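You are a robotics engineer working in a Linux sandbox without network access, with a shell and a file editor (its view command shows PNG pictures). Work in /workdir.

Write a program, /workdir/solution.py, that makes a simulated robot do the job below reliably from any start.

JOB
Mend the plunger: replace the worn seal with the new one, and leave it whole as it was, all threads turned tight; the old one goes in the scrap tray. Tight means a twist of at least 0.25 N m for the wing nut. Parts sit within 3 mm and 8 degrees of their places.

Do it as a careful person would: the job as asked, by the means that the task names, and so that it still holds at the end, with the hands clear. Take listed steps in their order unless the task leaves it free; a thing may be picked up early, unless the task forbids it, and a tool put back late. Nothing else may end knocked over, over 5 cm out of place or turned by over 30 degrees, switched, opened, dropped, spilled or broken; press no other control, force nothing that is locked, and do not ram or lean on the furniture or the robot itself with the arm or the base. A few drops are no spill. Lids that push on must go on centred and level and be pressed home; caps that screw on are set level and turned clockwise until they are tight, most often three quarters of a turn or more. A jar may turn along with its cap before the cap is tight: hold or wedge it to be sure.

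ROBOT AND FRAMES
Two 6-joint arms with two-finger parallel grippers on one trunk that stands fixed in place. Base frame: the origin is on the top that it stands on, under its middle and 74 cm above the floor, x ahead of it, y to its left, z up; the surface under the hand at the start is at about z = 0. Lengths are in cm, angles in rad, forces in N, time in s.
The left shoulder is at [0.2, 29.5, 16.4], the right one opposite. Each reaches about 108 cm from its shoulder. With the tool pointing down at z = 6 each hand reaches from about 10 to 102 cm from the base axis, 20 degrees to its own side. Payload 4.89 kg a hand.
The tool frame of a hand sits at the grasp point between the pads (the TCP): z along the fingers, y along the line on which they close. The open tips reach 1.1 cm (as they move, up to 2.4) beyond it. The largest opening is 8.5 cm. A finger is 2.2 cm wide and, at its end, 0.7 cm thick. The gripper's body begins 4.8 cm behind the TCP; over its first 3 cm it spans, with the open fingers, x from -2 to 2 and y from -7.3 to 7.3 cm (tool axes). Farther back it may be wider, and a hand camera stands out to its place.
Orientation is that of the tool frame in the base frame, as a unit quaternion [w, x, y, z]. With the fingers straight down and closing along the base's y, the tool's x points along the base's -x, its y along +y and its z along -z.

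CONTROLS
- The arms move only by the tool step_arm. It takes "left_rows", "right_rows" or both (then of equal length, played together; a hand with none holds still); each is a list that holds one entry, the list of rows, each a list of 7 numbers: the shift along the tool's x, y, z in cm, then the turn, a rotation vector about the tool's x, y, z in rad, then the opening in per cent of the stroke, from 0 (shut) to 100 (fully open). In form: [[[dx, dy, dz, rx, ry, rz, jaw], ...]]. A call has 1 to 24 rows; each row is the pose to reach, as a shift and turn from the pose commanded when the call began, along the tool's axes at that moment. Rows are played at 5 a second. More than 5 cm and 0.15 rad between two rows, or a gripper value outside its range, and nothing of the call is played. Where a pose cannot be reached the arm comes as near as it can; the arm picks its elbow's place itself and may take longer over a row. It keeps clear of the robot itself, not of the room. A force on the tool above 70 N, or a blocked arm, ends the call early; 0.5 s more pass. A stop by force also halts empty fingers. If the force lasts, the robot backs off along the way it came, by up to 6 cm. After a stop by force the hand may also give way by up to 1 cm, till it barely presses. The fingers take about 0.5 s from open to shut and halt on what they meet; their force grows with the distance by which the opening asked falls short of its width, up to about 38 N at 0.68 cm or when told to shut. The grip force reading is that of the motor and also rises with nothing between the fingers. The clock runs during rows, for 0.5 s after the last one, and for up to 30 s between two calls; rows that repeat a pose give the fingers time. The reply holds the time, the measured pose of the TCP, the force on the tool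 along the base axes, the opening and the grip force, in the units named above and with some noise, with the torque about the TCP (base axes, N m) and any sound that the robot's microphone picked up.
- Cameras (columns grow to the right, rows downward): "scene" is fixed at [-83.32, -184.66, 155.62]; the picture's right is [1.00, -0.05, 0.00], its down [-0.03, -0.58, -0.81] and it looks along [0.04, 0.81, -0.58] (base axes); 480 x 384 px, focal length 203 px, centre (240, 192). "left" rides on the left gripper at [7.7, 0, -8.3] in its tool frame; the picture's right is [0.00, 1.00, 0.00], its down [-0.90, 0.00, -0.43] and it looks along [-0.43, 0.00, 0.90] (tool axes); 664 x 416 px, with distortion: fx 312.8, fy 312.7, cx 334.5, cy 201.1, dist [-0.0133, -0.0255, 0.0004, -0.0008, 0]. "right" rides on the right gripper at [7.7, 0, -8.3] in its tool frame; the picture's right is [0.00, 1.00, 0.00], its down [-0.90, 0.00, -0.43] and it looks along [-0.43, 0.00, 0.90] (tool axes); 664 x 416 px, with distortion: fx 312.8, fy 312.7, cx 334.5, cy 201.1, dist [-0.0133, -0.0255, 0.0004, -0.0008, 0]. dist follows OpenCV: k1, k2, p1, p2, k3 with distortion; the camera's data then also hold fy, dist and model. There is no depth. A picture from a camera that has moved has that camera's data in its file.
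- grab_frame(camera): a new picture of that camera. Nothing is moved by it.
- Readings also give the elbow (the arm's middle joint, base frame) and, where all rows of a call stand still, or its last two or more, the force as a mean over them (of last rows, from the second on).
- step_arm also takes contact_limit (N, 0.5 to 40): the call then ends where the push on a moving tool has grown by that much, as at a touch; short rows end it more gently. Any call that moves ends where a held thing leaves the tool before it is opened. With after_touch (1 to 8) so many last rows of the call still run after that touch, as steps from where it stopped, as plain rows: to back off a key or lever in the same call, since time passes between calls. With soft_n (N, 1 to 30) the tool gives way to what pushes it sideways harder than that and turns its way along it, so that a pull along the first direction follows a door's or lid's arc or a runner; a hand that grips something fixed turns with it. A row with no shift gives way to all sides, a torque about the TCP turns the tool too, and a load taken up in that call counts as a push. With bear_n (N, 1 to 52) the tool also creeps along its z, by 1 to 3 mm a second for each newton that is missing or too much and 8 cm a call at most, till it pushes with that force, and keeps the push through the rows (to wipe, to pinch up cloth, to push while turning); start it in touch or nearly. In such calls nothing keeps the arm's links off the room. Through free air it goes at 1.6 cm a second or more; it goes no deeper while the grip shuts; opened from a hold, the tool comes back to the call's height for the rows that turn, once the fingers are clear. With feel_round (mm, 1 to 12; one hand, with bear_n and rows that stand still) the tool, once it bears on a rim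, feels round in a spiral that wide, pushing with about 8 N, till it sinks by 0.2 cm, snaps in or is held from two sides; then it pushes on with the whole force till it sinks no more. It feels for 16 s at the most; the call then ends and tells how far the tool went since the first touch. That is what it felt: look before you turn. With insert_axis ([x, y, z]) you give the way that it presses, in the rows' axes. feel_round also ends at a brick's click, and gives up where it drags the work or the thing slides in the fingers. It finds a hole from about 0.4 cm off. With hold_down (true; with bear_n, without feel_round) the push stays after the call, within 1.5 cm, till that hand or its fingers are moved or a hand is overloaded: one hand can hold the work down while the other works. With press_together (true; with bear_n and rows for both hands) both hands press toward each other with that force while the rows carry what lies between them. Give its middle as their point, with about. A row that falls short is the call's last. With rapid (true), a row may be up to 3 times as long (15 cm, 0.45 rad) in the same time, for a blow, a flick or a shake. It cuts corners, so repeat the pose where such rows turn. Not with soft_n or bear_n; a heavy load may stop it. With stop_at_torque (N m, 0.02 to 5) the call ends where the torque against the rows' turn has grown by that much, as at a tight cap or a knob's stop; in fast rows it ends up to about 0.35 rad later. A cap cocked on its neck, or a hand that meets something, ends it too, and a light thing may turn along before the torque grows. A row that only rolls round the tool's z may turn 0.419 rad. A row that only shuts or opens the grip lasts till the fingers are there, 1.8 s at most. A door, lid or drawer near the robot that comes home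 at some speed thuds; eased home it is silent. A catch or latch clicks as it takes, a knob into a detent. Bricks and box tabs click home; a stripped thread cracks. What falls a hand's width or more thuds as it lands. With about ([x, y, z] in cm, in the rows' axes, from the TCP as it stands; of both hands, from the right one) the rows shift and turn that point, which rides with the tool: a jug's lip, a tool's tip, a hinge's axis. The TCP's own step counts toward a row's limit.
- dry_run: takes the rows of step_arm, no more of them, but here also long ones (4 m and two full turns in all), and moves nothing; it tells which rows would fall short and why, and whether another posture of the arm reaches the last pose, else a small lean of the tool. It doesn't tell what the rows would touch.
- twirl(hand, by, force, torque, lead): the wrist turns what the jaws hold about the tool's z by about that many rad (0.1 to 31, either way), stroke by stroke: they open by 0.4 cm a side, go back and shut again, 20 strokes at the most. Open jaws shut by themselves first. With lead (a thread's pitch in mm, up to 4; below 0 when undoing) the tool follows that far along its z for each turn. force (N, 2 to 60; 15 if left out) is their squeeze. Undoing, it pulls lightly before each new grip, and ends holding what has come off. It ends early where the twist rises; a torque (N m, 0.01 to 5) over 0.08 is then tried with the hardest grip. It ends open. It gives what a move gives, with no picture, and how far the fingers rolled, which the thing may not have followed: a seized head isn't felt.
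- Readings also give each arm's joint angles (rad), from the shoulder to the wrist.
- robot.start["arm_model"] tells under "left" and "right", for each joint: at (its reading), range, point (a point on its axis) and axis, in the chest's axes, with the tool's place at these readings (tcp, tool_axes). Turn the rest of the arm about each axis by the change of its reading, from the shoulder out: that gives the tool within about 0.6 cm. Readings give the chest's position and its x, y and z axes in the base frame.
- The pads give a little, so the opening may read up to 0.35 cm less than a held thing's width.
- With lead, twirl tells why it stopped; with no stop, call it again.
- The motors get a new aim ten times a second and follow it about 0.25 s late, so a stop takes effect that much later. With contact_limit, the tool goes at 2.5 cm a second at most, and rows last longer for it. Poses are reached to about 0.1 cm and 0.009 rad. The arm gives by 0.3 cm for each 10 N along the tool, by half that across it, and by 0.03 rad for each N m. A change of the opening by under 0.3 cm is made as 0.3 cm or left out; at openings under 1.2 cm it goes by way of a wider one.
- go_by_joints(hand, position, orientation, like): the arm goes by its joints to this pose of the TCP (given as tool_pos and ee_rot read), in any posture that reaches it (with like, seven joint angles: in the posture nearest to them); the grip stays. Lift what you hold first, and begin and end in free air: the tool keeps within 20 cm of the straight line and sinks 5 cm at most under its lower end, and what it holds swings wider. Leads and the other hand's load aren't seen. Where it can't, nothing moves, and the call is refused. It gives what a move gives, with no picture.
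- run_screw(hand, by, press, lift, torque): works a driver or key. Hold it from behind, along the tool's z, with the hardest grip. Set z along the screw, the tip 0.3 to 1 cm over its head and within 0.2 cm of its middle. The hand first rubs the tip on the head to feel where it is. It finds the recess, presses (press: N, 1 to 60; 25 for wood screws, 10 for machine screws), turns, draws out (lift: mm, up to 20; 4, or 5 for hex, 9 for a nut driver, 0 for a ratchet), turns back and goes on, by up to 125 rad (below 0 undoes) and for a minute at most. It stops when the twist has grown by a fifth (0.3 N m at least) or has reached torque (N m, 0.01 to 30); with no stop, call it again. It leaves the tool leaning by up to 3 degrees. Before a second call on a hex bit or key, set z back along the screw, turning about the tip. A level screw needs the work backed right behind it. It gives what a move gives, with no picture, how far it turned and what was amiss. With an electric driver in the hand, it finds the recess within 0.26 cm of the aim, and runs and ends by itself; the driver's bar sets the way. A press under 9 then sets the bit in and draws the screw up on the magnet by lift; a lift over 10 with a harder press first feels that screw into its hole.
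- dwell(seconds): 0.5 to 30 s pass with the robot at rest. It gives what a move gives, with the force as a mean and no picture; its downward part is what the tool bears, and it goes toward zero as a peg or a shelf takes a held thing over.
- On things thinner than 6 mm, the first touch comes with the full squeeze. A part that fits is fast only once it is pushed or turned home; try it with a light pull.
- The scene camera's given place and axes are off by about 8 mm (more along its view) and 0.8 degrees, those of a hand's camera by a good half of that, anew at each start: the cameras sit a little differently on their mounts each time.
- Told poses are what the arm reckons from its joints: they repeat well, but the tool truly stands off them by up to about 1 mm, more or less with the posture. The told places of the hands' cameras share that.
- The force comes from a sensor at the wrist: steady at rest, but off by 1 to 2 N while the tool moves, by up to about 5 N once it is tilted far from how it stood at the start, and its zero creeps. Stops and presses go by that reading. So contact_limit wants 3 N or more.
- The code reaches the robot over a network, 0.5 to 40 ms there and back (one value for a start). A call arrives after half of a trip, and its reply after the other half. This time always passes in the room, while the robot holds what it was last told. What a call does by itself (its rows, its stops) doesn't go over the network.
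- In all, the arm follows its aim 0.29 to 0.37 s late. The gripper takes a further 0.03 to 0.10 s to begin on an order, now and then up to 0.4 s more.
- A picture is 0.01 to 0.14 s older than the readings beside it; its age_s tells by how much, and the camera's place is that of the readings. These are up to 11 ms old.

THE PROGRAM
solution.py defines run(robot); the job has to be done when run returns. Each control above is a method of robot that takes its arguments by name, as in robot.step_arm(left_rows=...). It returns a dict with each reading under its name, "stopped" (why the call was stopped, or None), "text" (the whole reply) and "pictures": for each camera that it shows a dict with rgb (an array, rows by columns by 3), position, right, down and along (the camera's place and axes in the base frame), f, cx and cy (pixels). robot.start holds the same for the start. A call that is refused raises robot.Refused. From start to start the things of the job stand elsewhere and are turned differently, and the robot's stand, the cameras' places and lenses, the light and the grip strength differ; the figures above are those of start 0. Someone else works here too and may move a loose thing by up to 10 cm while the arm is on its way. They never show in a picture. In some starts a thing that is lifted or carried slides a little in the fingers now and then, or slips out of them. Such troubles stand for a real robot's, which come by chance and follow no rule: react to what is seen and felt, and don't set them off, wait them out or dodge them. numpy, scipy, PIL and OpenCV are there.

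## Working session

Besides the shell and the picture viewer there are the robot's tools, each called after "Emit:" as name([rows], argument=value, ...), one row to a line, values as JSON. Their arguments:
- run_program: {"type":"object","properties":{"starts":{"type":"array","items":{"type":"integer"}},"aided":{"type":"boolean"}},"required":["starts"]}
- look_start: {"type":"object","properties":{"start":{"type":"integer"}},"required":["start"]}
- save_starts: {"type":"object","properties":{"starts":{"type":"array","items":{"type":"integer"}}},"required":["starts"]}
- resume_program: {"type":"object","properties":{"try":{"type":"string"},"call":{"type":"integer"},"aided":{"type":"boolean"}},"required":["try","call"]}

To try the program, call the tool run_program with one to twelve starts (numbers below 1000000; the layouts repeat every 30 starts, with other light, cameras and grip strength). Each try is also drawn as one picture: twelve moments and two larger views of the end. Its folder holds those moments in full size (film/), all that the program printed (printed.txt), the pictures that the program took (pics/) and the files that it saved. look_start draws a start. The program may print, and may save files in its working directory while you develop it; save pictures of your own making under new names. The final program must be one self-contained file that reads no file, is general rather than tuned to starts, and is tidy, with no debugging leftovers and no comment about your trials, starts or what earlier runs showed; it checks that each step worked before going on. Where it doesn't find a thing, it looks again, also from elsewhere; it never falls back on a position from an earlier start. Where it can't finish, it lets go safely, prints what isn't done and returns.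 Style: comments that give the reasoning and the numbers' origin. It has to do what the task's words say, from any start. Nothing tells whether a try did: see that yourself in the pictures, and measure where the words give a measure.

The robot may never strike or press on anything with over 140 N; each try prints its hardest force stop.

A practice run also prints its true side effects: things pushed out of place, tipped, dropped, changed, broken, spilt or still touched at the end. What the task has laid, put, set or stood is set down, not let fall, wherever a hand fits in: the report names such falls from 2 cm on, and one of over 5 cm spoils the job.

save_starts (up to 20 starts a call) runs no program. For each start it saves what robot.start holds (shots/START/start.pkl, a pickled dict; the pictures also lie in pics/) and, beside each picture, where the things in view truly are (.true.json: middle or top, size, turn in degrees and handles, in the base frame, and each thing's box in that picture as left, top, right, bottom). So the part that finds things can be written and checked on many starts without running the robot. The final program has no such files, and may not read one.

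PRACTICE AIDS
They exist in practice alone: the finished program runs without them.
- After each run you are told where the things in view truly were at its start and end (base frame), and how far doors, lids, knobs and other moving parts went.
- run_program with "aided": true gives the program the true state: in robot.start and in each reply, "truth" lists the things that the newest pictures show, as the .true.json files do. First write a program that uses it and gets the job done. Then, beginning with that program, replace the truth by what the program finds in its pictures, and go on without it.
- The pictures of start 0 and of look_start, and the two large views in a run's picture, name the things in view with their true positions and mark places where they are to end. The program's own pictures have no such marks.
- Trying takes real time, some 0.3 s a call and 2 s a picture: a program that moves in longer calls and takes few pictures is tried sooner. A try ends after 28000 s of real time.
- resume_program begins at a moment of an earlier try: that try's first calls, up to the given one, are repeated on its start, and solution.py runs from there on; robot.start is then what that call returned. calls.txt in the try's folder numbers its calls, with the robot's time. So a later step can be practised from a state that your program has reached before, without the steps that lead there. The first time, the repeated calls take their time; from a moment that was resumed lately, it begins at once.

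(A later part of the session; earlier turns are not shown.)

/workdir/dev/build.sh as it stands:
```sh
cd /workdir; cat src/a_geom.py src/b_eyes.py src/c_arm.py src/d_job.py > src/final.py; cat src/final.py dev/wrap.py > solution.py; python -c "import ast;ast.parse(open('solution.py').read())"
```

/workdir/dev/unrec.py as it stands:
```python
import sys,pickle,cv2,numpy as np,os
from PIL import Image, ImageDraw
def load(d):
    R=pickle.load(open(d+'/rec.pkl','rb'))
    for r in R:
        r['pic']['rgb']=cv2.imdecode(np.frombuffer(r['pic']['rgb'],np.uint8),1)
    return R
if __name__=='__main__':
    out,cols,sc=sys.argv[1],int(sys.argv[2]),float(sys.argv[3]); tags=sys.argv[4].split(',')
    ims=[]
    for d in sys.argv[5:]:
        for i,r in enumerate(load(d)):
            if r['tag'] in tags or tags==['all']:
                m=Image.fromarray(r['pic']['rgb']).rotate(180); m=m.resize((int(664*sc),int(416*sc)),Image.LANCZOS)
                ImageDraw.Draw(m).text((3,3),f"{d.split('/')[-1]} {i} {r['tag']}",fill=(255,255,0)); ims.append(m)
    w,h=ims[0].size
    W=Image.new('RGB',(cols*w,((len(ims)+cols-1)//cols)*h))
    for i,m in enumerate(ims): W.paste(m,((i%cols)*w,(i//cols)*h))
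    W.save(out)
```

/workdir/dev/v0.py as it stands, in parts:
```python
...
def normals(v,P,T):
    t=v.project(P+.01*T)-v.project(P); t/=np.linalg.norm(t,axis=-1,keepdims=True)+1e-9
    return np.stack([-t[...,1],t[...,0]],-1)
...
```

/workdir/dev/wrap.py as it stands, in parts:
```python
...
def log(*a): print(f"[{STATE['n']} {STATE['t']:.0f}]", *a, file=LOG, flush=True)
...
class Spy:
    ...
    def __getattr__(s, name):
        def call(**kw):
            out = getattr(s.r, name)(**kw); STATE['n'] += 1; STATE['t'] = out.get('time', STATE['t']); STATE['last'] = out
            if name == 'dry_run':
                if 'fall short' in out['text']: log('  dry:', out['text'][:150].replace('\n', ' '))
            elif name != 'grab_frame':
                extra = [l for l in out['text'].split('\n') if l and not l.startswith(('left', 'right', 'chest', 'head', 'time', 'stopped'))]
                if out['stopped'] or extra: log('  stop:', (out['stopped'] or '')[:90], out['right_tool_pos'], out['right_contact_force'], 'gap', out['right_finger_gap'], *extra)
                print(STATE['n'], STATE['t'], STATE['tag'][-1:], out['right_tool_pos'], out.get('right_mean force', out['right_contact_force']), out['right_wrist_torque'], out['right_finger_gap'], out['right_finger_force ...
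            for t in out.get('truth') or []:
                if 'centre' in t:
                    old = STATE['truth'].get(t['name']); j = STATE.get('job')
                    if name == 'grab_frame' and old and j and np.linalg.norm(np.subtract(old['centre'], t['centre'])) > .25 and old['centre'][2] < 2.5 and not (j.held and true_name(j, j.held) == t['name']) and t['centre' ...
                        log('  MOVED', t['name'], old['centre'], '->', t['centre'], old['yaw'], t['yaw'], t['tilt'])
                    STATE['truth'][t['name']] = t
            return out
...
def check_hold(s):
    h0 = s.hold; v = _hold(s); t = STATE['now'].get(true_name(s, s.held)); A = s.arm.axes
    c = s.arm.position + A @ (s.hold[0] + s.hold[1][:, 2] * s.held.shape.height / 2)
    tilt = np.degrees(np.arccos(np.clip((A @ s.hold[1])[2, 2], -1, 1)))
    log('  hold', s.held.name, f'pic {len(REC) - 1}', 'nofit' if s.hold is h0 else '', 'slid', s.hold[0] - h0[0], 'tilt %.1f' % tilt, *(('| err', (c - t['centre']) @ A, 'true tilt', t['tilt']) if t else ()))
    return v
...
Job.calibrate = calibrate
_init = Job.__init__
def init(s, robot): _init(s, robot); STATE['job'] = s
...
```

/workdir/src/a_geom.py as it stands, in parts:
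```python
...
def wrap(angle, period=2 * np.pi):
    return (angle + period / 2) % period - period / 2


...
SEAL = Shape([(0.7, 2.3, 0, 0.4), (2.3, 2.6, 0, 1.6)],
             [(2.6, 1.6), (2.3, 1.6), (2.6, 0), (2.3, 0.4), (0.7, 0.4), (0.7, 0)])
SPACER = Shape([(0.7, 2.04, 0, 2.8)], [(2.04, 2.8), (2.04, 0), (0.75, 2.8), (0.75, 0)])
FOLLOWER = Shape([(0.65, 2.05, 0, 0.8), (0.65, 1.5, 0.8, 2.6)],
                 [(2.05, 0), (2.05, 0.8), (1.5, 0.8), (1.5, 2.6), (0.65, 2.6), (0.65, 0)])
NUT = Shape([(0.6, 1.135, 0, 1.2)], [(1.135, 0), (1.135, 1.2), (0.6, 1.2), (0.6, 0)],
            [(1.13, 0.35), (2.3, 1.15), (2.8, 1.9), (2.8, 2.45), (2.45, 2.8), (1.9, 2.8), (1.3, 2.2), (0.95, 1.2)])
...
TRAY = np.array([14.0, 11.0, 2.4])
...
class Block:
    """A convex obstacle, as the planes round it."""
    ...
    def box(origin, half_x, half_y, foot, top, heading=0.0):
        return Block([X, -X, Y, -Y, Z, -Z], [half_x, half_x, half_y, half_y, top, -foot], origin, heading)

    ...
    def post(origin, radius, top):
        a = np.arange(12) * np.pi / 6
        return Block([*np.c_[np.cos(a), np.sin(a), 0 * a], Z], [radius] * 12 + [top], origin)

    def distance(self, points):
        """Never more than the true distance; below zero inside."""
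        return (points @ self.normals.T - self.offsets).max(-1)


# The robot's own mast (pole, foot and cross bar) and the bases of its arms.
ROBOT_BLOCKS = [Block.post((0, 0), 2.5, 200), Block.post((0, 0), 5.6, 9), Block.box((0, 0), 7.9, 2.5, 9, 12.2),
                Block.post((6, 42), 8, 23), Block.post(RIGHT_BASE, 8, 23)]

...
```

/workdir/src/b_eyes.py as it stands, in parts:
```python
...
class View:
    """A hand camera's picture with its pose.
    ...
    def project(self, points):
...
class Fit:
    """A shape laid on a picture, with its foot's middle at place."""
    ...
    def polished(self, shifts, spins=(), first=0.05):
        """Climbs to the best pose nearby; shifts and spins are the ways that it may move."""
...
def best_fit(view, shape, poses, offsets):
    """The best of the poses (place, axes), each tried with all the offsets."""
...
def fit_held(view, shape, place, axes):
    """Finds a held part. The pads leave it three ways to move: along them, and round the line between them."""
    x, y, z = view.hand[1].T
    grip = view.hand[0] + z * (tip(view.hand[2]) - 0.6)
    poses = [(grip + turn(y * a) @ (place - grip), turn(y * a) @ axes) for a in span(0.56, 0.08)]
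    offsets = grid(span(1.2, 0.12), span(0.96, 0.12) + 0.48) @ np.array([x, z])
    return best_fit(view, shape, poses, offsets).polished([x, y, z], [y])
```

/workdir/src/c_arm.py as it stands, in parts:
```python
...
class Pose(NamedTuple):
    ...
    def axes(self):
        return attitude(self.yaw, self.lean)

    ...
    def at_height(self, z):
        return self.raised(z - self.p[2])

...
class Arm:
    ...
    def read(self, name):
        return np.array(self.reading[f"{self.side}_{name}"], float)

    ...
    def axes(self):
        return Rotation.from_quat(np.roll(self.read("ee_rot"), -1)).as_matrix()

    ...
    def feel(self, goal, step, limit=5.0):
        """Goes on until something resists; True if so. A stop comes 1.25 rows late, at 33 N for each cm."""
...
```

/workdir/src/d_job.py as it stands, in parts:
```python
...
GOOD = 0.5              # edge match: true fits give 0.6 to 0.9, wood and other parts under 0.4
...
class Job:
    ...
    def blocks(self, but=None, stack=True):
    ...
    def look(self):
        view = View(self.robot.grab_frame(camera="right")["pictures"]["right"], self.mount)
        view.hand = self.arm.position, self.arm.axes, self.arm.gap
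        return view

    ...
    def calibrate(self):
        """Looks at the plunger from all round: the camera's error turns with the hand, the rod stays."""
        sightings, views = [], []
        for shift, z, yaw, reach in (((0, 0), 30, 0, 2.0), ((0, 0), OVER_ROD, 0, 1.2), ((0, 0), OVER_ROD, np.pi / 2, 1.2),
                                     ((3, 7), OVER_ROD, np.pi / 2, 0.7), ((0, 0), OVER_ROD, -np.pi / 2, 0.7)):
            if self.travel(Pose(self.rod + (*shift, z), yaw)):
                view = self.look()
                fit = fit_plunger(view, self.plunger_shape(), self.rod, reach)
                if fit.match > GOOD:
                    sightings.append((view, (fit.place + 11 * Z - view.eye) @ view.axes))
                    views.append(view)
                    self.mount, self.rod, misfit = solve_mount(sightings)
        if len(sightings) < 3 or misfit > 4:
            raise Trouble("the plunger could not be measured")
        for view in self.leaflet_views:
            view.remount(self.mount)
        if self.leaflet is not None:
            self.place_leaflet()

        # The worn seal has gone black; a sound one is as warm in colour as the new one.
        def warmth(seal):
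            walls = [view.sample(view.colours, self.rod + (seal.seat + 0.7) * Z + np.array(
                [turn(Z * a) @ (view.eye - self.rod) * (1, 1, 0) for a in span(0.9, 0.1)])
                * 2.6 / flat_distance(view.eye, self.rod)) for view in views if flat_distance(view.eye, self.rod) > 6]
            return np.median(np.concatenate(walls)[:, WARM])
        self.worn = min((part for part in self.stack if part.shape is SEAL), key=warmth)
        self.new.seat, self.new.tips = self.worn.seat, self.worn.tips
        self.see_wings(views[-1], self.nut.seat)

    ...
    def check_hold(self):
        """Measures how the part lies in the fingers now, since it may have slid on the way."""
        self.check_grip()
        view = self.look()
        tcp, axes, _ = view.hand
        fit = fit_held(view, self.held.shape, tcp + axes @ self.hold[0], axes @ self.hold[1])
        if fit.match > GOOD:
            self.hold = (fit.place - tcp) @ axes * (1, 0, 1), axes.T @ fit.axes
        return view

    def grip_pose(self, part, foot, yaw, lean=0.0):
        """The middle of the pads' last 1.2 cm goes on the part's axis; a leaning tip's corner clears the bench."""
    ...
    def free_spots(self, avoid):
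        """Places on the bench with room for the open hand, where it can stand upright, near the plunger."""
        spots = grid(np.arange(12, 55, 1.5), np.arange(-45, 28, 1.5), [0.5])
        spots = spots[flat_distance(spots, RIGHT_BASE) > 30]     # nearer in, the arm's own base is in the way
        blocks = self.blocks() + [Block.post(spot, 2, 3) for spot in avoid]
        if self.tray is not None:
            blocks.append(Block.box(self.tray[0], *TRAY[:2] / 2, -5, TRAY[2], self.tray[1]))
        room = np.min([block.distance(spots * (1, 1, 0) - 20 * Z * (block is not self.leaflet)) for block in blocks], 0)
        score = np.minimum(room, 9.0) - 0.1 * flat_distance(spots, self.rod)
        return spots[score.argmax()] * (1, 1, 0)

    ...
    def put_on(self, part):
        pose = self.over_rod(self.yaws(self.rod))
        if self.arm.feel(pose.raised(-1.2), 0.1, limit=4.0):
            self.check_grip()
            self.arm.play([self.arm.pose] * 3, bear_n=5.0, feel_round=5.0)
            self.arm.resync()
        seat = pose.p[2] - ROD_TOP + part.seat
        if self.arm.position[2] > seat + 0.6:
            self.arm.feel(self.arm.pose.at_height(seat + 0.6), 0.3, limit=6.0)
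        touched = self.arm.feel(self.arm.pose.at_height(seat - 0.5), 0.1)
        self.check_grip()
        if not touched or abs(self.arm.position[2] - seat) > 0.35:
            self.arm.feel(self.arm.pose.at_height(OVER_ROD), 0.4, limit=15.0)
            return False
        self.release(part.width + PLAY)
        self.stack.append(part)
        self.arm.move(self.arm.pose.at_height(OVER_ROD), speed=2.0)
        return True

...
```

```bash
cd /workdir; cut -c1-220 $(ls -d runs/* | tail -1)/log.txt
```

```text
[2 5] survey 
[6 12] calibrate 
[23 41]   mount [-0.24  0.12 -0.8  -0.08  0.28 -0.23] rod [ 30.04 -11.9    0.  ] worn lower seal wings 90
[23 41]   see new seal True [ 26.23 -22.52   0.  ] pic 6 err [-0.07  0.08] tilt 0
[23 41] undo_nut 
[97 195] lay_down 
[97 195]   approach None
[97 195]   approach None
[100 201]   approach (array([ 12.  , -12.  ,   2.65]), np.float64(1.05), np.float64(-0.0))
[101 201]   hold wing nut pic 7 nofit slid [0. 0. 0.] tilt 0.6 | err [-0.07 -0.02  0.07] true tilt 2
[101 201] set_down 
[103 206]   stop: stopped in row 8 (right hand): the force on the tool changed by as much as was asked; the  [12.02, -12.03, 2.67] [-0.3, 0.5, 0.5] gap 2.28
[105 209] take_off follower
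[108 214]   approach (array([ 30.04, -11.9 ,  13.97]), np.float64(0.52), 0.0)
[113 225] lay_down 
[113 225]   approach None
[113 225]   approach None
[116 231]   approach (array([ 34.57, -31.5 ,   3.78]), np.float64(0.0), np.float64(-0.0))
[117 231]   hold follower pic 8  slid [-0.08  0.    0.12] tilt 0.2 | err [-0.13 -0.03  0.12] true tilt 0
[117 231] set_down 
[119 236]   stop: stopped in row 10 (right hand): the force on the tool changed by as much as was asked; the [34.47, -31.46, 3.78] [0.4, 0.2, 0.8] gap 2.96
[121 240] take_off upper seal
[124 244]   approach (array([ 30.04, -11.9 ,  12.22]), np.float64(0.52), 0.0)
[129 258] lay_down 
[129 258]   approach None
[129 258]   approach None
[132 264]   approach (array([42.  ,  4.5 ,  2.42]), np.float64(0.52), np.float64(-0.0))
[133 264]   hold upper seal pic 9  slid [-0.17  0.    0.16] tilt 2.6 | err [-0.2  -0.04  0.18] true tilt 0
[133 264] set_down 
[135 269]   stop: stopped in row 11 (right hand): the force on the tool changed by as much as was asked; the [41.98, 4.5, 2.49] [0.2, -0.3, 0.3] gap 5.17
[137 273] take_off spacer
[140 277]   approach (array([ 30.04, -11.9 ,  10.7 ]), np.float64(0.52), 0.0)
[146 293] lay_down 
[146 293]   approach None
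[146 293]   approach None
[146 293]   approach None
[149 299]   approach (array([34.53, 13.53,  3.7 ]), np.float64(0.79), np.float64(0.01))
[150 299]   hold spacer pic 10  slid [-0.16  0.    0.14] tilt 0.9 | err [-0.22 -0.01  0.14] true tilt 0
[150 299] set_down 
[152 305]   stop: stopped in row 11 (right hand): the force on the tool changed by as much as was asked; the [34.42, 13.47, 3.7] [0.2, -0.3, -2.2] gap 4.05
[154 308] take_off lower seal
[157 313]   approach (array([ 30.04, -11.9 ,   9.22]), np.float64(0.52), 0.0)
[163 330] scrap 
[166 335]   approach (array([21.58,  5.95,  3.05]), np.float64(0.23), np.float64(-0.0))
[167 335]   hold lower seal pic 11  slid [-0.3   0.    0.34] tilt 3.9 | err [-0.34 -0.05  0.35] true tilt 0
[168 338] set_down 
[170 343]   stop: stopped in row 12 (right hand): the force on the tool changed by as much as was asked; the [21.36, 5.88, 3.14] [0.2, 0.2, 0.0] gap 5.12
[172 347] pick_up new seal
[176 353]   approach (array([ 26.23, -22.52,   2.62]), np.float64(0.52), 0)
[177 353]   see new seal True [ 26.34 -22.52   0.  ] pic 12 err [0.04 0.08] tilt 0
[181 361] put_on new seal
[184 366]   approach (array([ 30.07, -11.88,   9.21]), np.float64(0.52), np.float64(-0.0))
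[185 366]   hold new seal pic 13  slid [-0.26  0.    0.21] tilt 3.1 | err [-0.29  0.01  0.24] true tilt 0
[188 373]   stop: stopped in row 13 (right hand): the force on the tool changed by as much as was asked; the [30.06, -11.9, 16.31] [0.3, 0.1, 0.6] gap 5.2
[189 382]   stop:  [30.08, -11.93, 10.68] [0.6, 0.0, 0.4] gap 5.2 the right tool went since the first touch: [0.03, -0.03, -5.61]
[191 386]   stop: stopped in row 12 (right hand): the force on the tool changed by as much as was asked; the [30.02, -11.92, 9.22] [0.5, 0.3, 1.4] gap 5.2
[193 390] pick_up spacer
[196 395]   approach (array([34.48, 13.52,  3.7 ]), np.float64(0.79), 0)
[197 395]   see spacer True [34.39 13.46  0.  ] pic 14 err [0.09 0.06] tilt 0
[201 403] put_on spacer
[204 409]   approach (array([ 30.04, -11.9 ,  10.73]), np.float64(0.52), np.float64(-0.0))
[205 409]   hold spacer pic 15  slid [-0.06  0.    0.12] tilt 0.8 | err [-0.2   0.04  0.08] true tilt 0
[210 424]   stop: stopped in row 10 (right hand): the force on the tool changed by as much as was asked; the [30.0, -11.99, 10.75] [0.1, 0.3, -2.3] gap 4.05
[212 428] pick_up upper seal
[215 433]   approach (array([42.02,  4.54,  2.42]), np.float64(0.52), 0)
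[216 433]   see upper seal True [41.86  4.53  0.  ] pic 16 err [0.06 0.13] tilt 0
[220 441] put_on upper seal
[223 447]   approach (array([ 30.06, -11.89,  12.24]), np.float64(0.52), np.float64(0.0))
[224 447]   hold upper seal pic 17  slid [-0.23  0.    0.23] tilt 2.7 | err [-0.27  0.02  0.2 ] true tilt 0
[227 454]   stop: stopped in row 16 (right hand): the force on the tool changed by as much as was asked; the [30.05, -11.9, 15.81] [0.4, -0.3, -0.1] gap 5.12
[229 468]   stop: stopped in row 3 (right hand): the force on the tool changed by as much as was asked; the  [30.04, -11.94, 12.3] [3.5, -0.2, -0.3] gap 5.12
[231 471] pick_up follower
[234 476]   approach (array([ 34.48, -31.45,   3.77]), np.float64(0.0), 0)
[235 476]   see follower True [ 34.41 -31.36   0.  ] pic 18 err [0.11 0.14] tilt 0
[239 484] put_on follower
[242 490]   approach (array([ 30.04, -11.9 ,  13.91]), np.float64(0.52), np.float64(0.0))
[243 490]   hold follower pic 19  slid [-0.08  0.    0.15] tilt 1.7 | err [-0.21  0.02  0.13] true tilt 0
[247 500]   stop: stopped in row 7 (right hand): the force on the tool changed by as much as was asked; the  [29.95, -11.96, 15.22] [0.2, 0.3, -1.5] gap 2.96
[248 502]   stop: stopped in row 7 (right hand): the force on the tool changed by as much as was asked; the  [29.97, -11.99, 14.82] [-0.1, -0.2, -1.5] gap 2.96
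[249 505] put_on -> False
[249 505] lay_down 
[252 510]   approach (array([ 32.81, -27.05,   3.86]), np.float64(0.26), np.float64(0.03))
[253 510]   hold follower pic 20  slid [ 0.    0.   -0.02] tilt 1.5 | err [-0.18 -0.03  0.08] true tilt 2
[253 510] set_down 
[255 516]   stop: stopped in row 10 (right hand): the force on the tool changed by as much as was asked; the [32.9, -27.07, 3.76] [-0.4, -0.1, 0.4] gap 2.96
[257 519] pick_up follower
[258 519]   approach (array([ 32.99, -27.04,   3.77]), np.float64(0.26), 0)
[259 519]   see follower True [ 32.9  -26.99   0.  ] pic 21 err [0.1  0.11] tilt 0
[263 528] put_on follower
[266 533]   approach (array([ 30.07, -11.88,  13.96]), np.float64(0.52), np.float64(-0.0))
[267 533]   hold follower pic 22  slid [-0.06  0.    0.12] tilt 2.0 | err [-0.16 -0.02  0.12] true tilt 1
[271 543]   stop: stopped in row 7 (right hand): the force on the tool changed by as much as was asked; the  [29.99, -11.96, 15.22] [0.3, 0.2, -1.5] gap 2.96
[272 545]   stop: stopped in row 7 (right hand): the force on the tool changed by as much as was asked; the  [29.98, -11.95, 14.95] [0.0, 0.3, -1.5] gap 2.96
[273 549] put_on -> False
[273 549] lay_down 
[276 554]   approach (array([ 32.88, -27.03,   3.88]), np.float64(0.26), np.float64(0.02))
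[277 554]   hold follower pic 23  slid [ 0.    0.   -0.08] tilt 0.9 | err [-0.16  0.01  0.09] true tilt 1
[277 554] set_down 
[279 559]   stop: stopped in row 11 (right hand): the force on the tool changed by as much as was asked; the [32.95, -27.02, 3.76] [-0.4, 0.1, 0.8] gap 2.96
[281 563] pick_up follower
[282 563]   approach (array([ 33.  , -27.  ,   3.77]), np.float64(0.26), 0)
[283 563]   see follower True [ 32.92 -26.96   0.  ] pic 24 err [0.02 0.04] tilt 0
[287 571] put_on follower
[290 576]   approach (array([ 30.  , -11.92,  14.02]), np.float64(0.52), np.float64(-0.0))
[291 576]   hold follower pic 25  slid [-0.03  0.    0.07] tilt 1.3 | err [-0.23  0.01  0.08] true tilt 0
[296 588]   stop: stopped in row 6 (right hand): the force on the tool changed by as much as was asked; the  [29.96, -11.98, 14.43] [0.0, 0.2, -1.2] gap 2.96
[298 592] pick_up wing nut
[301 596]   approach (array([ 12.01, -12.01,   2.64]), np.float64(0.78), 0)
[302 596]   see wing nut True [ 12.08 -11.86  -0.  ] pic 26 err [0.08 0.14] tilt 0
[306 604] do_up_nut 
[309 610]   approach (array([ 30.03, -11.89,  15.41]), np.float64(1.83), np.float64(0.0))
[310 610]   hold wing nut pic 27  slid [-0.1  -0.    0.14] tilt 2.5 | err [-0.19  0.02  0.2 ] true tilt 0
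[313 617]   stop: stopped in row 11 (right hand): the force on the tool changed by as much as was asked; the [30.02, -11.9, 16.47] [-0.4, 1.1, 0.8] gap 2.24
[360 739]   stop: stopped in row 5 (right hand): the torque grew by the amount asked; the commanded pose is  [30.0, -11.92, 15.49] [0.2, -0.1, 0.8] gap 2.24
[362 742] tighten 
[377 766] END
```

```bash
cd /workdir; mkdir -p data/r0a; cp runs/016_start0/rec.pkl data/r0a/; cat > dev/h.py <<'E'
import sys,time; sys.path.insert(0,'dev')
exec(open('src/a_geom.py').read()+open('src/b_eyes.py').read())
from unrec import load
np.set_printoptions(precision=2,suppress=True,linewidth=200)
SH={'lower seal':SEAL,'upper seal':SEAL,'new seal':SEAL,'spacer':SPACER,'follower':FOLLOWER,'wing nut':NUT}
TN={'lower seal':'worn seal','upper seal':'seal','spacer':'brass spacer'}
def V(r,m=None):
    v=View(r['pic'],r['mount'] if m is None else m); v.hand=(r['pos'],r['rot'],r['gap']); return v
def crop(r,v,centre,h,size,fits=(),cols=((0,255,255),(255,0,255))):
    u0=v.project(np.array(centre,float)).astype(int)-h; k=size/2/h
    im=cv2.copyMakeBorder(r['pic']['rgb'],400,400,400,400,0)[u0[1]+400:u0[1]+400+2*h,u0[0]+400:u0[0]+400+2*h]
    im=cv2.resize(im,(size,size),interpolation=cv2.INTER_CUBIC)
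    for f,c in zip(fits,cols):
        for p in (v.project(f.points+f.place)-u0+.5)*k-.5: cv2.circle(im,tuple(np.round(p).astype(int)),1,c,-1)
    return im[::-1,::-1].copy()
def sheet(T,cols,out='m.png'):
    T=T+[T[0]*0]*(-len(T)%cols); cv2.imwrite(out,np.vstack([np.hstack(T[i:i+cols]) for i in range(0,len(T),cols)])[...,::-1])
E
cat > dev/t6.py <<'E'
exec(open('dev/h.py').read())
R=load('data/r0a'); T=[]
for i in (7,8,9,10,11,13):
    r=R[i]; v=V(r); f=Fit(v,SH[r['held']],r['pos']+r['rot']@r['hold'][0],r['rot']@r['hold'][1])
    T.append(crop(r,v,f.place+Z,100,600,[f]))
sheet(T,3)
E
python dev/t6.py
```

```text
(no output)
```

View /workdir/m.png

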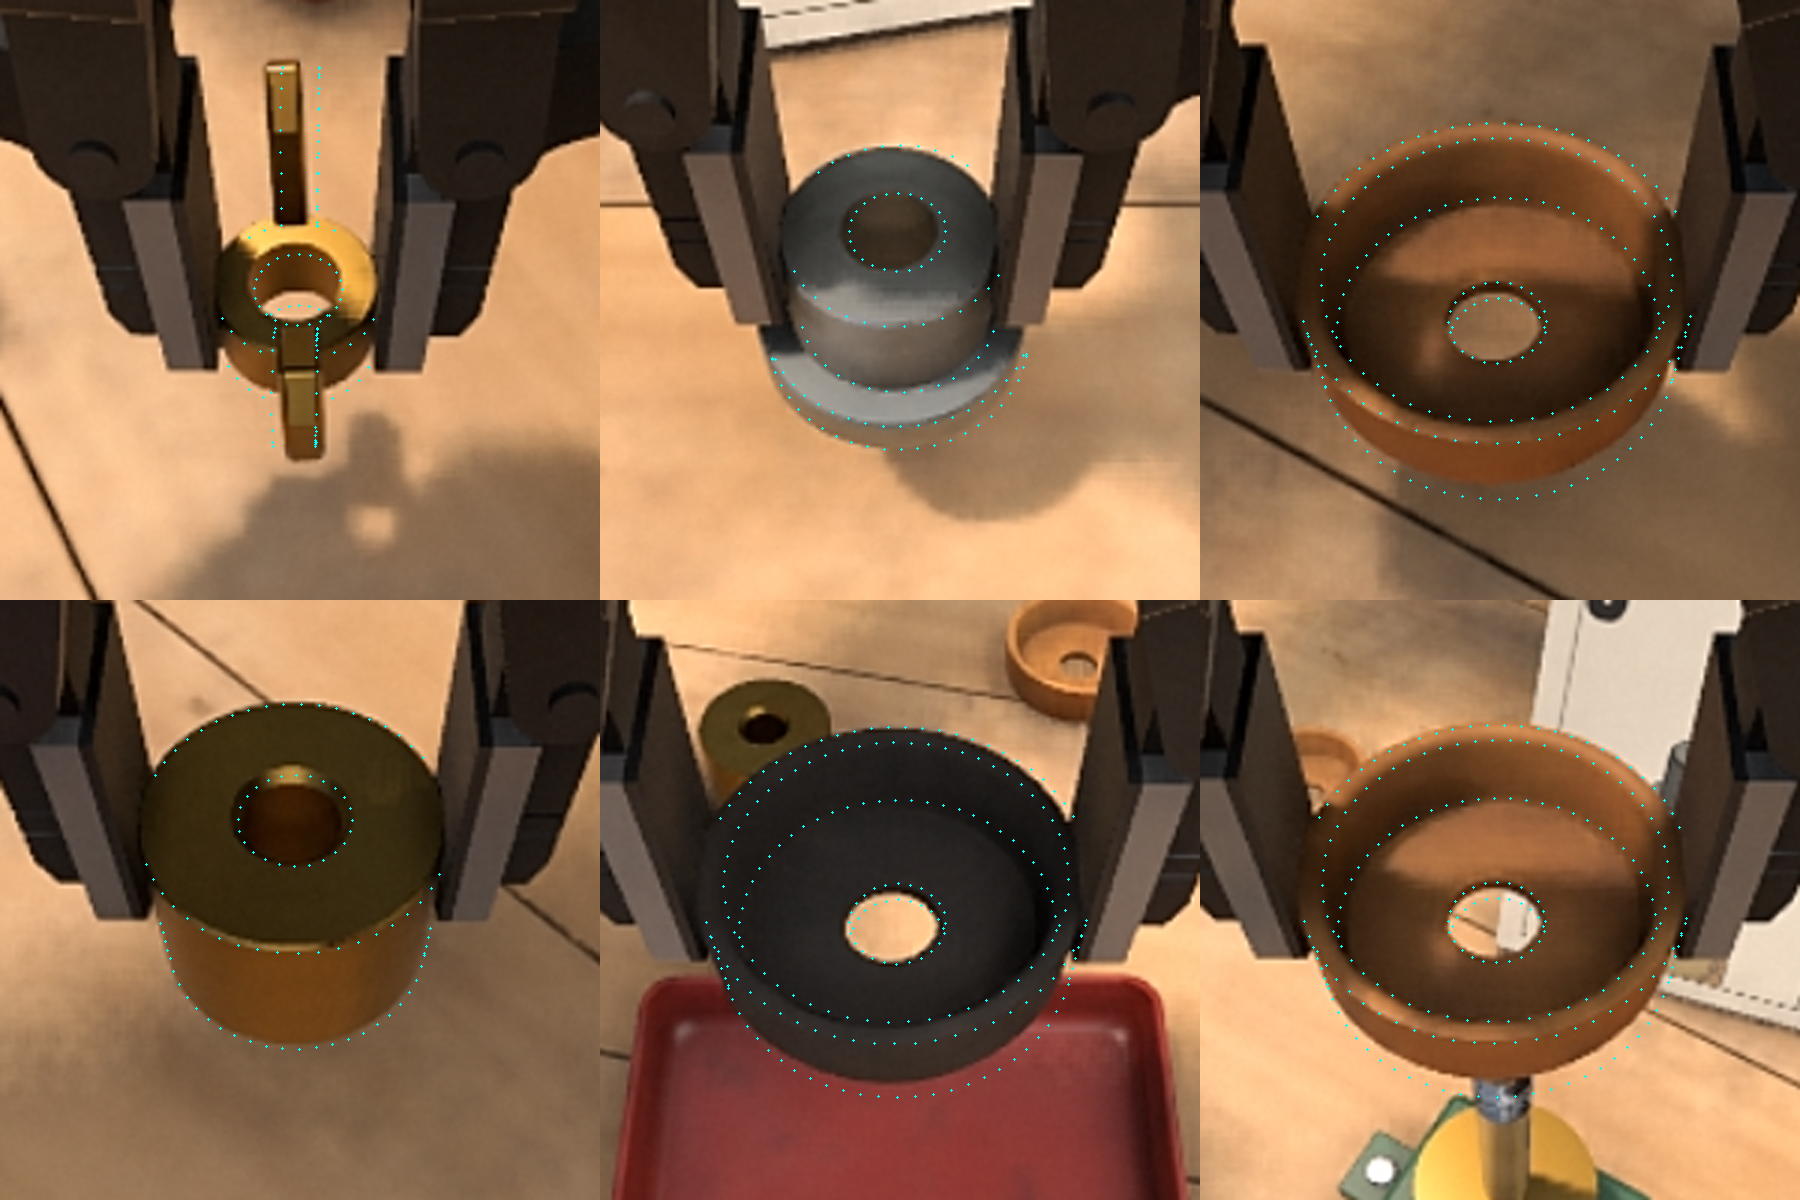

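```bash
cd /workdir; python - <<'E'
p='src/d_job.py'; s=open(p).read()
s=s.replace('''        blocks = self.blocks() + [Block.post(spot, 2, 3) for spot in avoid]
        if self.tray is not None:
            blocks.append(Block.box(self.tray[0], *TRAY[:2] / 2, -5, TRAY[2], self.tray[1]))
        room = np.min([block.distance(spots * (1, 1, 0) - 20 * Z * (block is not self.leaflet)) for block in blocks], 0)
''','''        blocks = self.blocks() + [Block.post(spot, 2, 3) for spot in avoid]
        blocks.append(Block.box(self.tray[0], *TRAY[:2] / 2, 0, TRAY[2], self.tray[1]))
        room = np.min([block.distance_across(spots) for block in blocks], 0)
''')
s=s.replace("np.arange(-45, 28, 1.5), [0.5])","np.arange(-45, 28, 1.5), [0])").replace("return spots[score.argmax()] * (1, 1, 0)","return spots[score.argmax()]")
s=s.replace('''        if fit.match > GOOD:
            self.hold = (fit.place - tcp) @ axes * (1, 0, 1), axes.T @ fit.axes
''','''        hold = (fit.place - tcp) @ axes * (1, 0, 1), axes.T @ fit.axes
        if fit.match > GOOD and (np.linalg.norm(hold[0] - self.hold[0]) > 0.55 or hold[1][:, 2] @ self.hold[1][:, 2] < np.cos(0.1)):
            self.hold = hold
''')
s=s.replace("self.arm.feel(self.arm.pose.at_height(seat + 0.6), 0.3, limit=6.0)\n        touched = self.arm.feel(self.arm.pose.at_height(seat - 0.5), 0.1)","self.arm.feel(self.arm.pose.at_height(seat + 0.5), 0.3, limit=15.0)\n        touched = self.arm.feel(self.arm.pose.at_height(seat - 0.7), 0.1, limit=10.0)")
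open(p,'w').write(s)
p='src/a_geom.py'; s=open(p).read()
s=s.replace('''        return (points @ self.normals.T - self.offsets).max(-1)
''','''        return (points @ self.normals.T - self.offsets).max(-1)

    def distance_across(self, points):
        """From its sides alone, whatever its height."""
        return (points @ self.normals.T - self.offsets)[..., np.abs(self.normals[:, 2]) < 0.9].max(-1)
''')
open(p,'w').write(s)
p='src/b_eyes.py'; s=open(p).read()
s=s.replace("return best_fit(view, shape, poses, offsets).polished([x, y, z], [y])","return best_fit(view, shape, poses, offsets).polished([x, y, z], [y, axes[:, 2]] if shape.wing else [y])")
open(p,'w').write(s)
p='dev/wrap.py'; s=open(p).read()
s=s.replace("_init = Job.__init__","""_close = Job.close_on
def close_on(s, part, foot):
    ok = _close(s, part, foot)
    if not ok: log('  close failed', part.name, s.arm.gap)
    if ok and REFPICS and STATE['tag'][-1] in ('take_off', 'pick_up'): STATE['tag'].append('ref'); s.look(); STATE['tag'].pop()
    return ok
Job.close_on = close_on
REFPICS = True
_init = Job.__init__""")
s=s.replace("*(('| err', (c - t['centre']) @ A, 'true tilt', t['tilt']) if t else ()))","*(('| err', (c - t['centre']) @ A, 'true tilt', t['tilt'], 'SLIP' if np.linalg.norm(c - t['centre']) > .3 or t['tilt'] > 3 or s.hold is not h0 else '') if t else ('UNSEEN',)))").replace("'nofit' if s.hold is h0 else '', ","")
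s=s.replace("log('  stop:', (out['stopped'] or '')[:90],","log('  stop:', (out['stopped'] or '').replace('stopped in ', '').replace('(right hand): the force on the tool changed by as much as was asked', 'touch')[:60],")
open(p,'w').write(s)
E
cat > dev/sum.sh <<'E'
# summary of the last batch's logs
cd /workdir; N=${1:-$(ls -d runs/* | tail -1 | sed 's/runs\/\([0-9]*\)_.*/\1/')}
for d in $(ls -d runs/${N}_* | sort -t t -k3 -n); do echo "== $d"; mkdir -p data/${d#runs/}; cp $d/rec.pkl $d/log.txt data/${d#runs/}/ 2>/dev/null; grep -E "MOVED|SLIP|UNSEEN|False|FAIL|Error|Trouble|Lost|END|None|failed|search|dry:|since|sound|heard|NOTE" $d/log.txt | cut -c1-${2:-200} | awk '!(/dry:/ && c++>2)' | head -${3:-25}; done; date
E
sh dev/build.sh
```

```text
(no output)
```

Emit:
run_program(starts=[1,3,4,9,14,28], aided=true)

```text
start 1: the program ran to its end; ended at 32 s after 22 calls; force stops 0; side effects: none; picture: runs/017_start1/film.png
truly, at the start (base frame, cm): worn seal middle [30.0, -2.0, 7.4], turned -90.0 degrees; scrap tray top [36.9, 31.3, 0.4], turned -89.0 degrees; leaflet middle [55.1, -26.4, 13.3], turned -95.0 degrees; scrap tray middle [36.9, 31.3, 1.2], turned -89.0 degrees
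truly, at the end (base frame, cm): seal middle [30.0, -2.0, 10.6], turned -90.0 degrees; follower middle [30.0, -2.0, 11.5], turned -90.0 degrees; wing nut middle [30.0, -2.0, 14.2], turned -90.0 degrees; scrap tray top [36.9, 31.3, 0.4], turned -89.0 degrees; scrap tray middle [36.9, 31.3, 1.2], turned -89.0 degrees; leaflet middle [55.1, -26.4, 13.3], turned -95.0 degrees
FAIL Trouble('the hand has no room to turn the wing nut')

start 3: the program ran to its end; ended at 33 s after 22 calls; force stops 0; side effects: none; picture: runs/017_start3/film.png
truly, at the start (base frame, cm): new seal middle [24.2, -31.6, 0.8], turned -23.0 degrees; brass spacer middle [30.0, -12.0, 8.4], turned -90.0 degrees; seal middle [30.0, -12.0, 10.6], turned -90.0 degrees; follower middle [30.0, -12.0, 11.5], turned -90.0 degrees; wing nut middle [30.0, -12.0, 14.2], turned -90.0 degrees; worn seal middle [30.0, -12.0, 7.4], turned -90.0 degrees; scrap tray top [27.3, 11.5, 0.4], turned -97.0 degrees; leaflet middle [51.2, -20.0, 13.3], turned -100.0 degrees; scrap tray middle [27.3, 11.5, 1.2], turned -97.0 degrees
truly, at the end (base frame, cm): new seal middle [24.2, -31.6, 0.8], turned -23.0 degrees; brass spacer middle [30.0, -12.0, 8.4], turned -90.0 degrees; seal middle [30.0, -12.0, 10.6], turned -90.0 degrees; follower middle [30.0, -12.0, 11.5], turned -90.0 degrees; wing nut middle [30.0, -12.0, 14.2], turned -90.0 degrees; worn seal middle [30.0, -12.0, 7.4], turned -90.0 degrees; scrap tray top [27.3, 11.5, 0.4], turned -97.0 degrees; leaflet middle [51.2, -20.0, 13.3], turned -100.0 degrees; scrap tray middle [27.3, 11.5, 1.2], turned -97.0 degrees
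FAIL Trouble('the hand has no room to turn the wing nut')

start 4: the program ran to its end; ended at 257 s after 154 calls; force stops 0; side effects: pp high is still touched; picture: runs/017_start4/film.png
truly, at the start (base frame, cm): new seal middle [20.7, -27.0, 0.8], turned -176.0 degrees; brass spacer middle [15.0, -2.0, 8.4], turned -90.0 degrees; seal middle [15.0, -2.0, 10.6], turned -90.0 degrees; follower middle [15.0, -2.0, 11.5], turned -90.0 degrees; wing nut middle [15.0, -2.0, 14.2], turned -90.0 degrees; worn seal middle [15.0, -2.0, 7.4], turned -90.0 degrees; scrap tray top [5.8, 19.1, 0.4], turned -60.0 degrees; leaflet middle [41.9, -6.5, 13.3], turned -83.0 degrees
truly, at the end (base frame, cm): new seal middle [20.7, -27.0, 0.8], turned -176.0 degrees; brass spacer middle [15.0, -2.0, 8.4], turned -90.0 degrees; seal middle [14.9, -2.0, 12.5], turned -89.0 degrees; follower middle [21.0, 10.4, 1.3], turned -117.0 degrees; wing nut middle [22.4, -15.0, 1.4], turned -118.0 degrees; worn seal middle [15.0, -2.0, 7.4], turned -90.0 degrees; scrap tray top [5.8, 19.1, 0.4], turned -60.0 degrees; scrap tray middle [5.8, 19.1, 1.2], turned -60.0 degrees; leaflet middle [41.9, -6.5, 13.3], turned -83.0 degrees
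FAIL Trouble('the upper seal sticks on the rod')

start 9: the program ran to its end; ended at 974 s after 553 calls; force stops 0; side effects: none; picture: runs/017_start9/film.png
truly, at the start (base frame, cm): new seal middle [34.3, -9.8, 0.8], turned 88.0 degrees; brass spacer middle [25.0, -12.0, 8.4], turned -90.0 degrees; seal middle [25.0, -12.0, 10.6], turned -90.0 degrees; follower middle [25.0, -12.0, 11.5], turned -90.0 degrees; wing nut middle [25.0, -12.0, 14.2], turned -90.0 degrees; worn seal middle [25.0, -12.0, 7.4], turned -90.0 degrees; scrap tray top [24.1, 16.8, 0.4], turned -88.0 degrees; leaflet middle [51.8, -12.9, 13.3], turned -95.0 degrees; scrap tray middle [24.1, 16.8, 1.2], turned -88.0 degrees
truly, at the end (base frame, cm): new seal middle [25.0, -12.0, 7.4], turned -47.0 degrees; brass spacer middle [24.9, -12.0, 8.4], turned -120.0 degrees; seal middle [25.1, -11.9, 10.6], turned -76.0 degrees; follower middle [25.0, -12.0, 11.5], turned -106.0 degrees; wing nut middle [25.0, -12.0, 14.2], turned 79.0 degrees; worn seal middle [23.8, 16.7, 1.2], turned -134.0 degrees; scrap tray top [24.1, 16.8, 0.4], turned -88.0 degrees; leaflet middle [51.8, -12.9, 13.3], turned -95.0 degrees; scrap tray middle [24.1, 16.8, 1.2], turned -88.0 degrees
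FAIL Trouble('the wing nut did not get tight')

start 14: the program ran to its end; ended at 32 s after 22 calls; force stops 0; side effects: none; picture: runs/017_start14/film.png
truly, at the start (base frame, cm): brass spacer middle [30.0, -12.0, 8.4], turned -90.0 degrees; seal middle [30.0, -12.0, 10.6], turned -90.0 degrees; follower middle [30.0, -12.0, 11.5], turned -90.0 degrees; wing nut middle [30.0, -12.0, 14.2], turned -90.0 degrees; worn seal middle [30.0, -12.0, 7.4], turned -90.0 degrees; scrap tray top [43.7, 18.4, 0.4], turned -111.0 degrees; scrap tray middle [43.7, 18.4, 1.2], turned -111.0 degrees; leaflet middle [57.7, -22.0, 13.3], turned -98.0 degrees
truly, at the end (base frame, cm): brass spacer middle [30.0, -12.0, 8.4], turned -90.0 degrees; seal middle [30.0, -12.0, 10.6], turned -90.0 degrees; follower middle [30.0, -12.0, 11.5], turned -90.0 degrees; wing nut middle [30.0, -12.0, 14.2], turned -90.0 degrees; worn seal middle [30.0, -12.0, 7.4], turned -90.0 degrees; scrap tray top [43.7, 18.4, 0.4], turned -111.0 degrees; leaflet middle [57.7, -22.0, 13.3], turned -98.0 degrees; scrap tray middle [43.7, 18.4, 1.2], turned -111.0 degrees
FAIL Trouble('the hand has no room to turn the wing nut')

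start 28: the program ran to its end; ended at 31 s after 22 calls; force stops 0; side effects: none; picture: runs/017_start28/film.png
truly, at the start (base frame, cm): scrap tray top [21.2, 31.9, 0.4], turned -98.0 degrees; leaflet middle [44.1, -22.1, 13.3], turned -72.0 degrees
truly, at the end (base frame, cm): new seal middle [10.1, -2.9, 0.8], turned -126.0 degrees; seal middle [20.0, -2.0, 10.6], turned -90.0 degrees; follower middle [20.0, -2.0, 11.5], turned -90.0 degrees; wing nut middle [20.0, -2.0, 14.2], turned -90.0 degrees; worn seal middle [20.0, -2.0, 7.4], turned -90.0 degrees; scrap tray top [21.2, 31.9, 0.4], turned -98.0 degrees; scrap tray middle [21.2, 31.9, 1.2], turned -98.0 degrees; leaflet middle [44.1, -22.1, 13.3], turned -72.0 degrees
FAIL Trouble('the hand has no room to turn the wing nut')
```

```bash
cd /workdir; sh dev/sum.sh
```

```text
== runs/017_start1
[20 29]   dry: right hand would fall short: row 4, 5 (row 4: joint 6 at its end (1 is at the shoulder); short by 0.5 cm and 0.908 rad; another posture of the arm rea
[21 29]   dry: right hand would fall short: row 4, 5, 6, 7 (row 4: joint 6 at its end (1 is at the shoulder); short by 0.5 cm and 0.89 rad; another posture of the ar
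[21 29] FAIL Traceback (most recent call last):
    try: _run(Spy(robot)); log('END')
    raise Trouble("the hand has no room to turn the wing nut")
<run_path>.Trouble: the hand has no room to turn the wing nut
== runs/017_start3
[20 30]   dry: right hand would fall short: row 4, 5 (row 4: joint 6 at its end (1 is at the shoulder); short by 0.7 cm and 1.082 rad; another posture of the arm rea
[21 30]   dry: right hand would fall short: row 4, 5, 6, 7 (row 4: joint 6 at its end (1 is at the shoulder); short by 0.6 cm and 1.082 rad; another posture of the a
[21 30] FAIL Traceback (most recent call last):
    try: _run(Spy(robot)); log('END')
    raise Trouble("the hand has no room to turn the wing nut")
<run_path>.Trouble: the hand has no room to turn the wing nut
== runs/017_start4
[115 226]   dry: right hand would fall short: row 3, 4 (row 3: the arm would meet the other arm; short by 7.1 cm and 0.0 rad; another posture of the arm reaches the la
[116 226]   dry: right hand would fall short: row 3, 4 (row 3: the arm would meet the other arm; short by 7.1 cm and 0.087 rad; another posture of the arm reaches the 
[117 226]   dry: right hand would fall short: row 3, 4 (row 3: the arm would meet the other arm; short by 7.1 cm and 0.087 rad; another posture of the arm reaches the 
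[136 226]   approach None
[140 233]   hold follower pic 9 slid [-0.07  0.    0.59] tilt 1.8 | err [-0.11  0.04  0.13] true tilt 0 SLIP
[153 256] FAIL Traceback (most recent call last):
    try: _run(Spy(robot)); log('END')
    raise Trouble(f"the {self.held.name} sticks on the rod")
<run_path>.Trouble: the upper seal sticks on the rod
== runs/017_start9
[20 29]   dry: right hand would fall short: row 4, 5 (row 4: joint 6 at its end (1 is at the shoulder); short by 0.5 cm and 1.012 rad; another posture of the arm rea
[170 320]   hold lower seal pic 14 slid [-0.36  0.    0.46] tilt 5.0 | err [-0.22  0.04  0.44] true tilt 0 SLIP
[204 391]   close failed spacer 3.07
[282 518]   hold wing nut pic 32 slid [-0.36  0.    0.42] tilt 4.5 | err [-0.14  0.03  0.42] true tilt 0 SLIP
[289 535] do_up_nut -> False
[293 543]   hold wing nut pic 33 slid [0. 0. 0.] tilt 0.3 | err [-0.17  0.04  0.43] true tilt 6 SLIP
[309 568]   hold wing nut pic 36 slid [-0.45  0.    0.47] tilt 5.0 | err [-0.19  0.03  0.54] true tilt 0 SLIP
[316 584] do_up_nut -> False
[320 592]   hold wing nut pic 37 slid [0. 0. 0.] tilt 0.2 | err [-0.24  0.04  0.48] true tilt 6 SLIP
[552 974] FAIL Traceback (most recent call last):
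    try: _run(Spy(robot)); log('END')
    raise Trouble("the wing nut did not get tight")
<run_path>.Trouble: the wing nut did not get tight
== runs/017_start14
[20 30]   dry: right hand would fall short: row 4, 5 (row 4: joint 6 at its end (1 is at the shoulder); short by 0.7 cm and 1.082 rad; another posture of the arm rea
[21 30]   dry: right hand would fall short: row 4, 5, 6, 7 (row 4: joint 6 at its end (1 is at the shoulder); short by 0.7 cm and 1.082 rad; another posture of the a
[21 30] FAIL Traceback (most recent call last):
    try: _run(Spy(robot)); log('END')
    raise Trouble("the hand has no room to turn the wing nut")
<run_path>.Trouble: the hand has no room to turn the wing nut
== runs/017_start28
[20 28]   dry: right hand would fall short: row 4, 5 (row 4: joint 6 at its end (1 is at the shoulder); short by 0.4 cm and 0.733 rad; another posture of the arm rea
[21 28]   dry: right hand would fall short: row 4, 5, 6, 7 (row 4: joint 6 at its end (1 is at the shoulder); short by 0.4 cm and 0.716 rad; another posture of the a
[21 28] FAIL Traceback (most recent call last):
    try: _run(Spy(robot)); log('END')
    raise Trouble("the hand has no room to turn the wing nut")
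<run_path>.Trouble: the hand has no room to turn the wing nut
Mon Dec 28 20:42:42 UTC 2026
```

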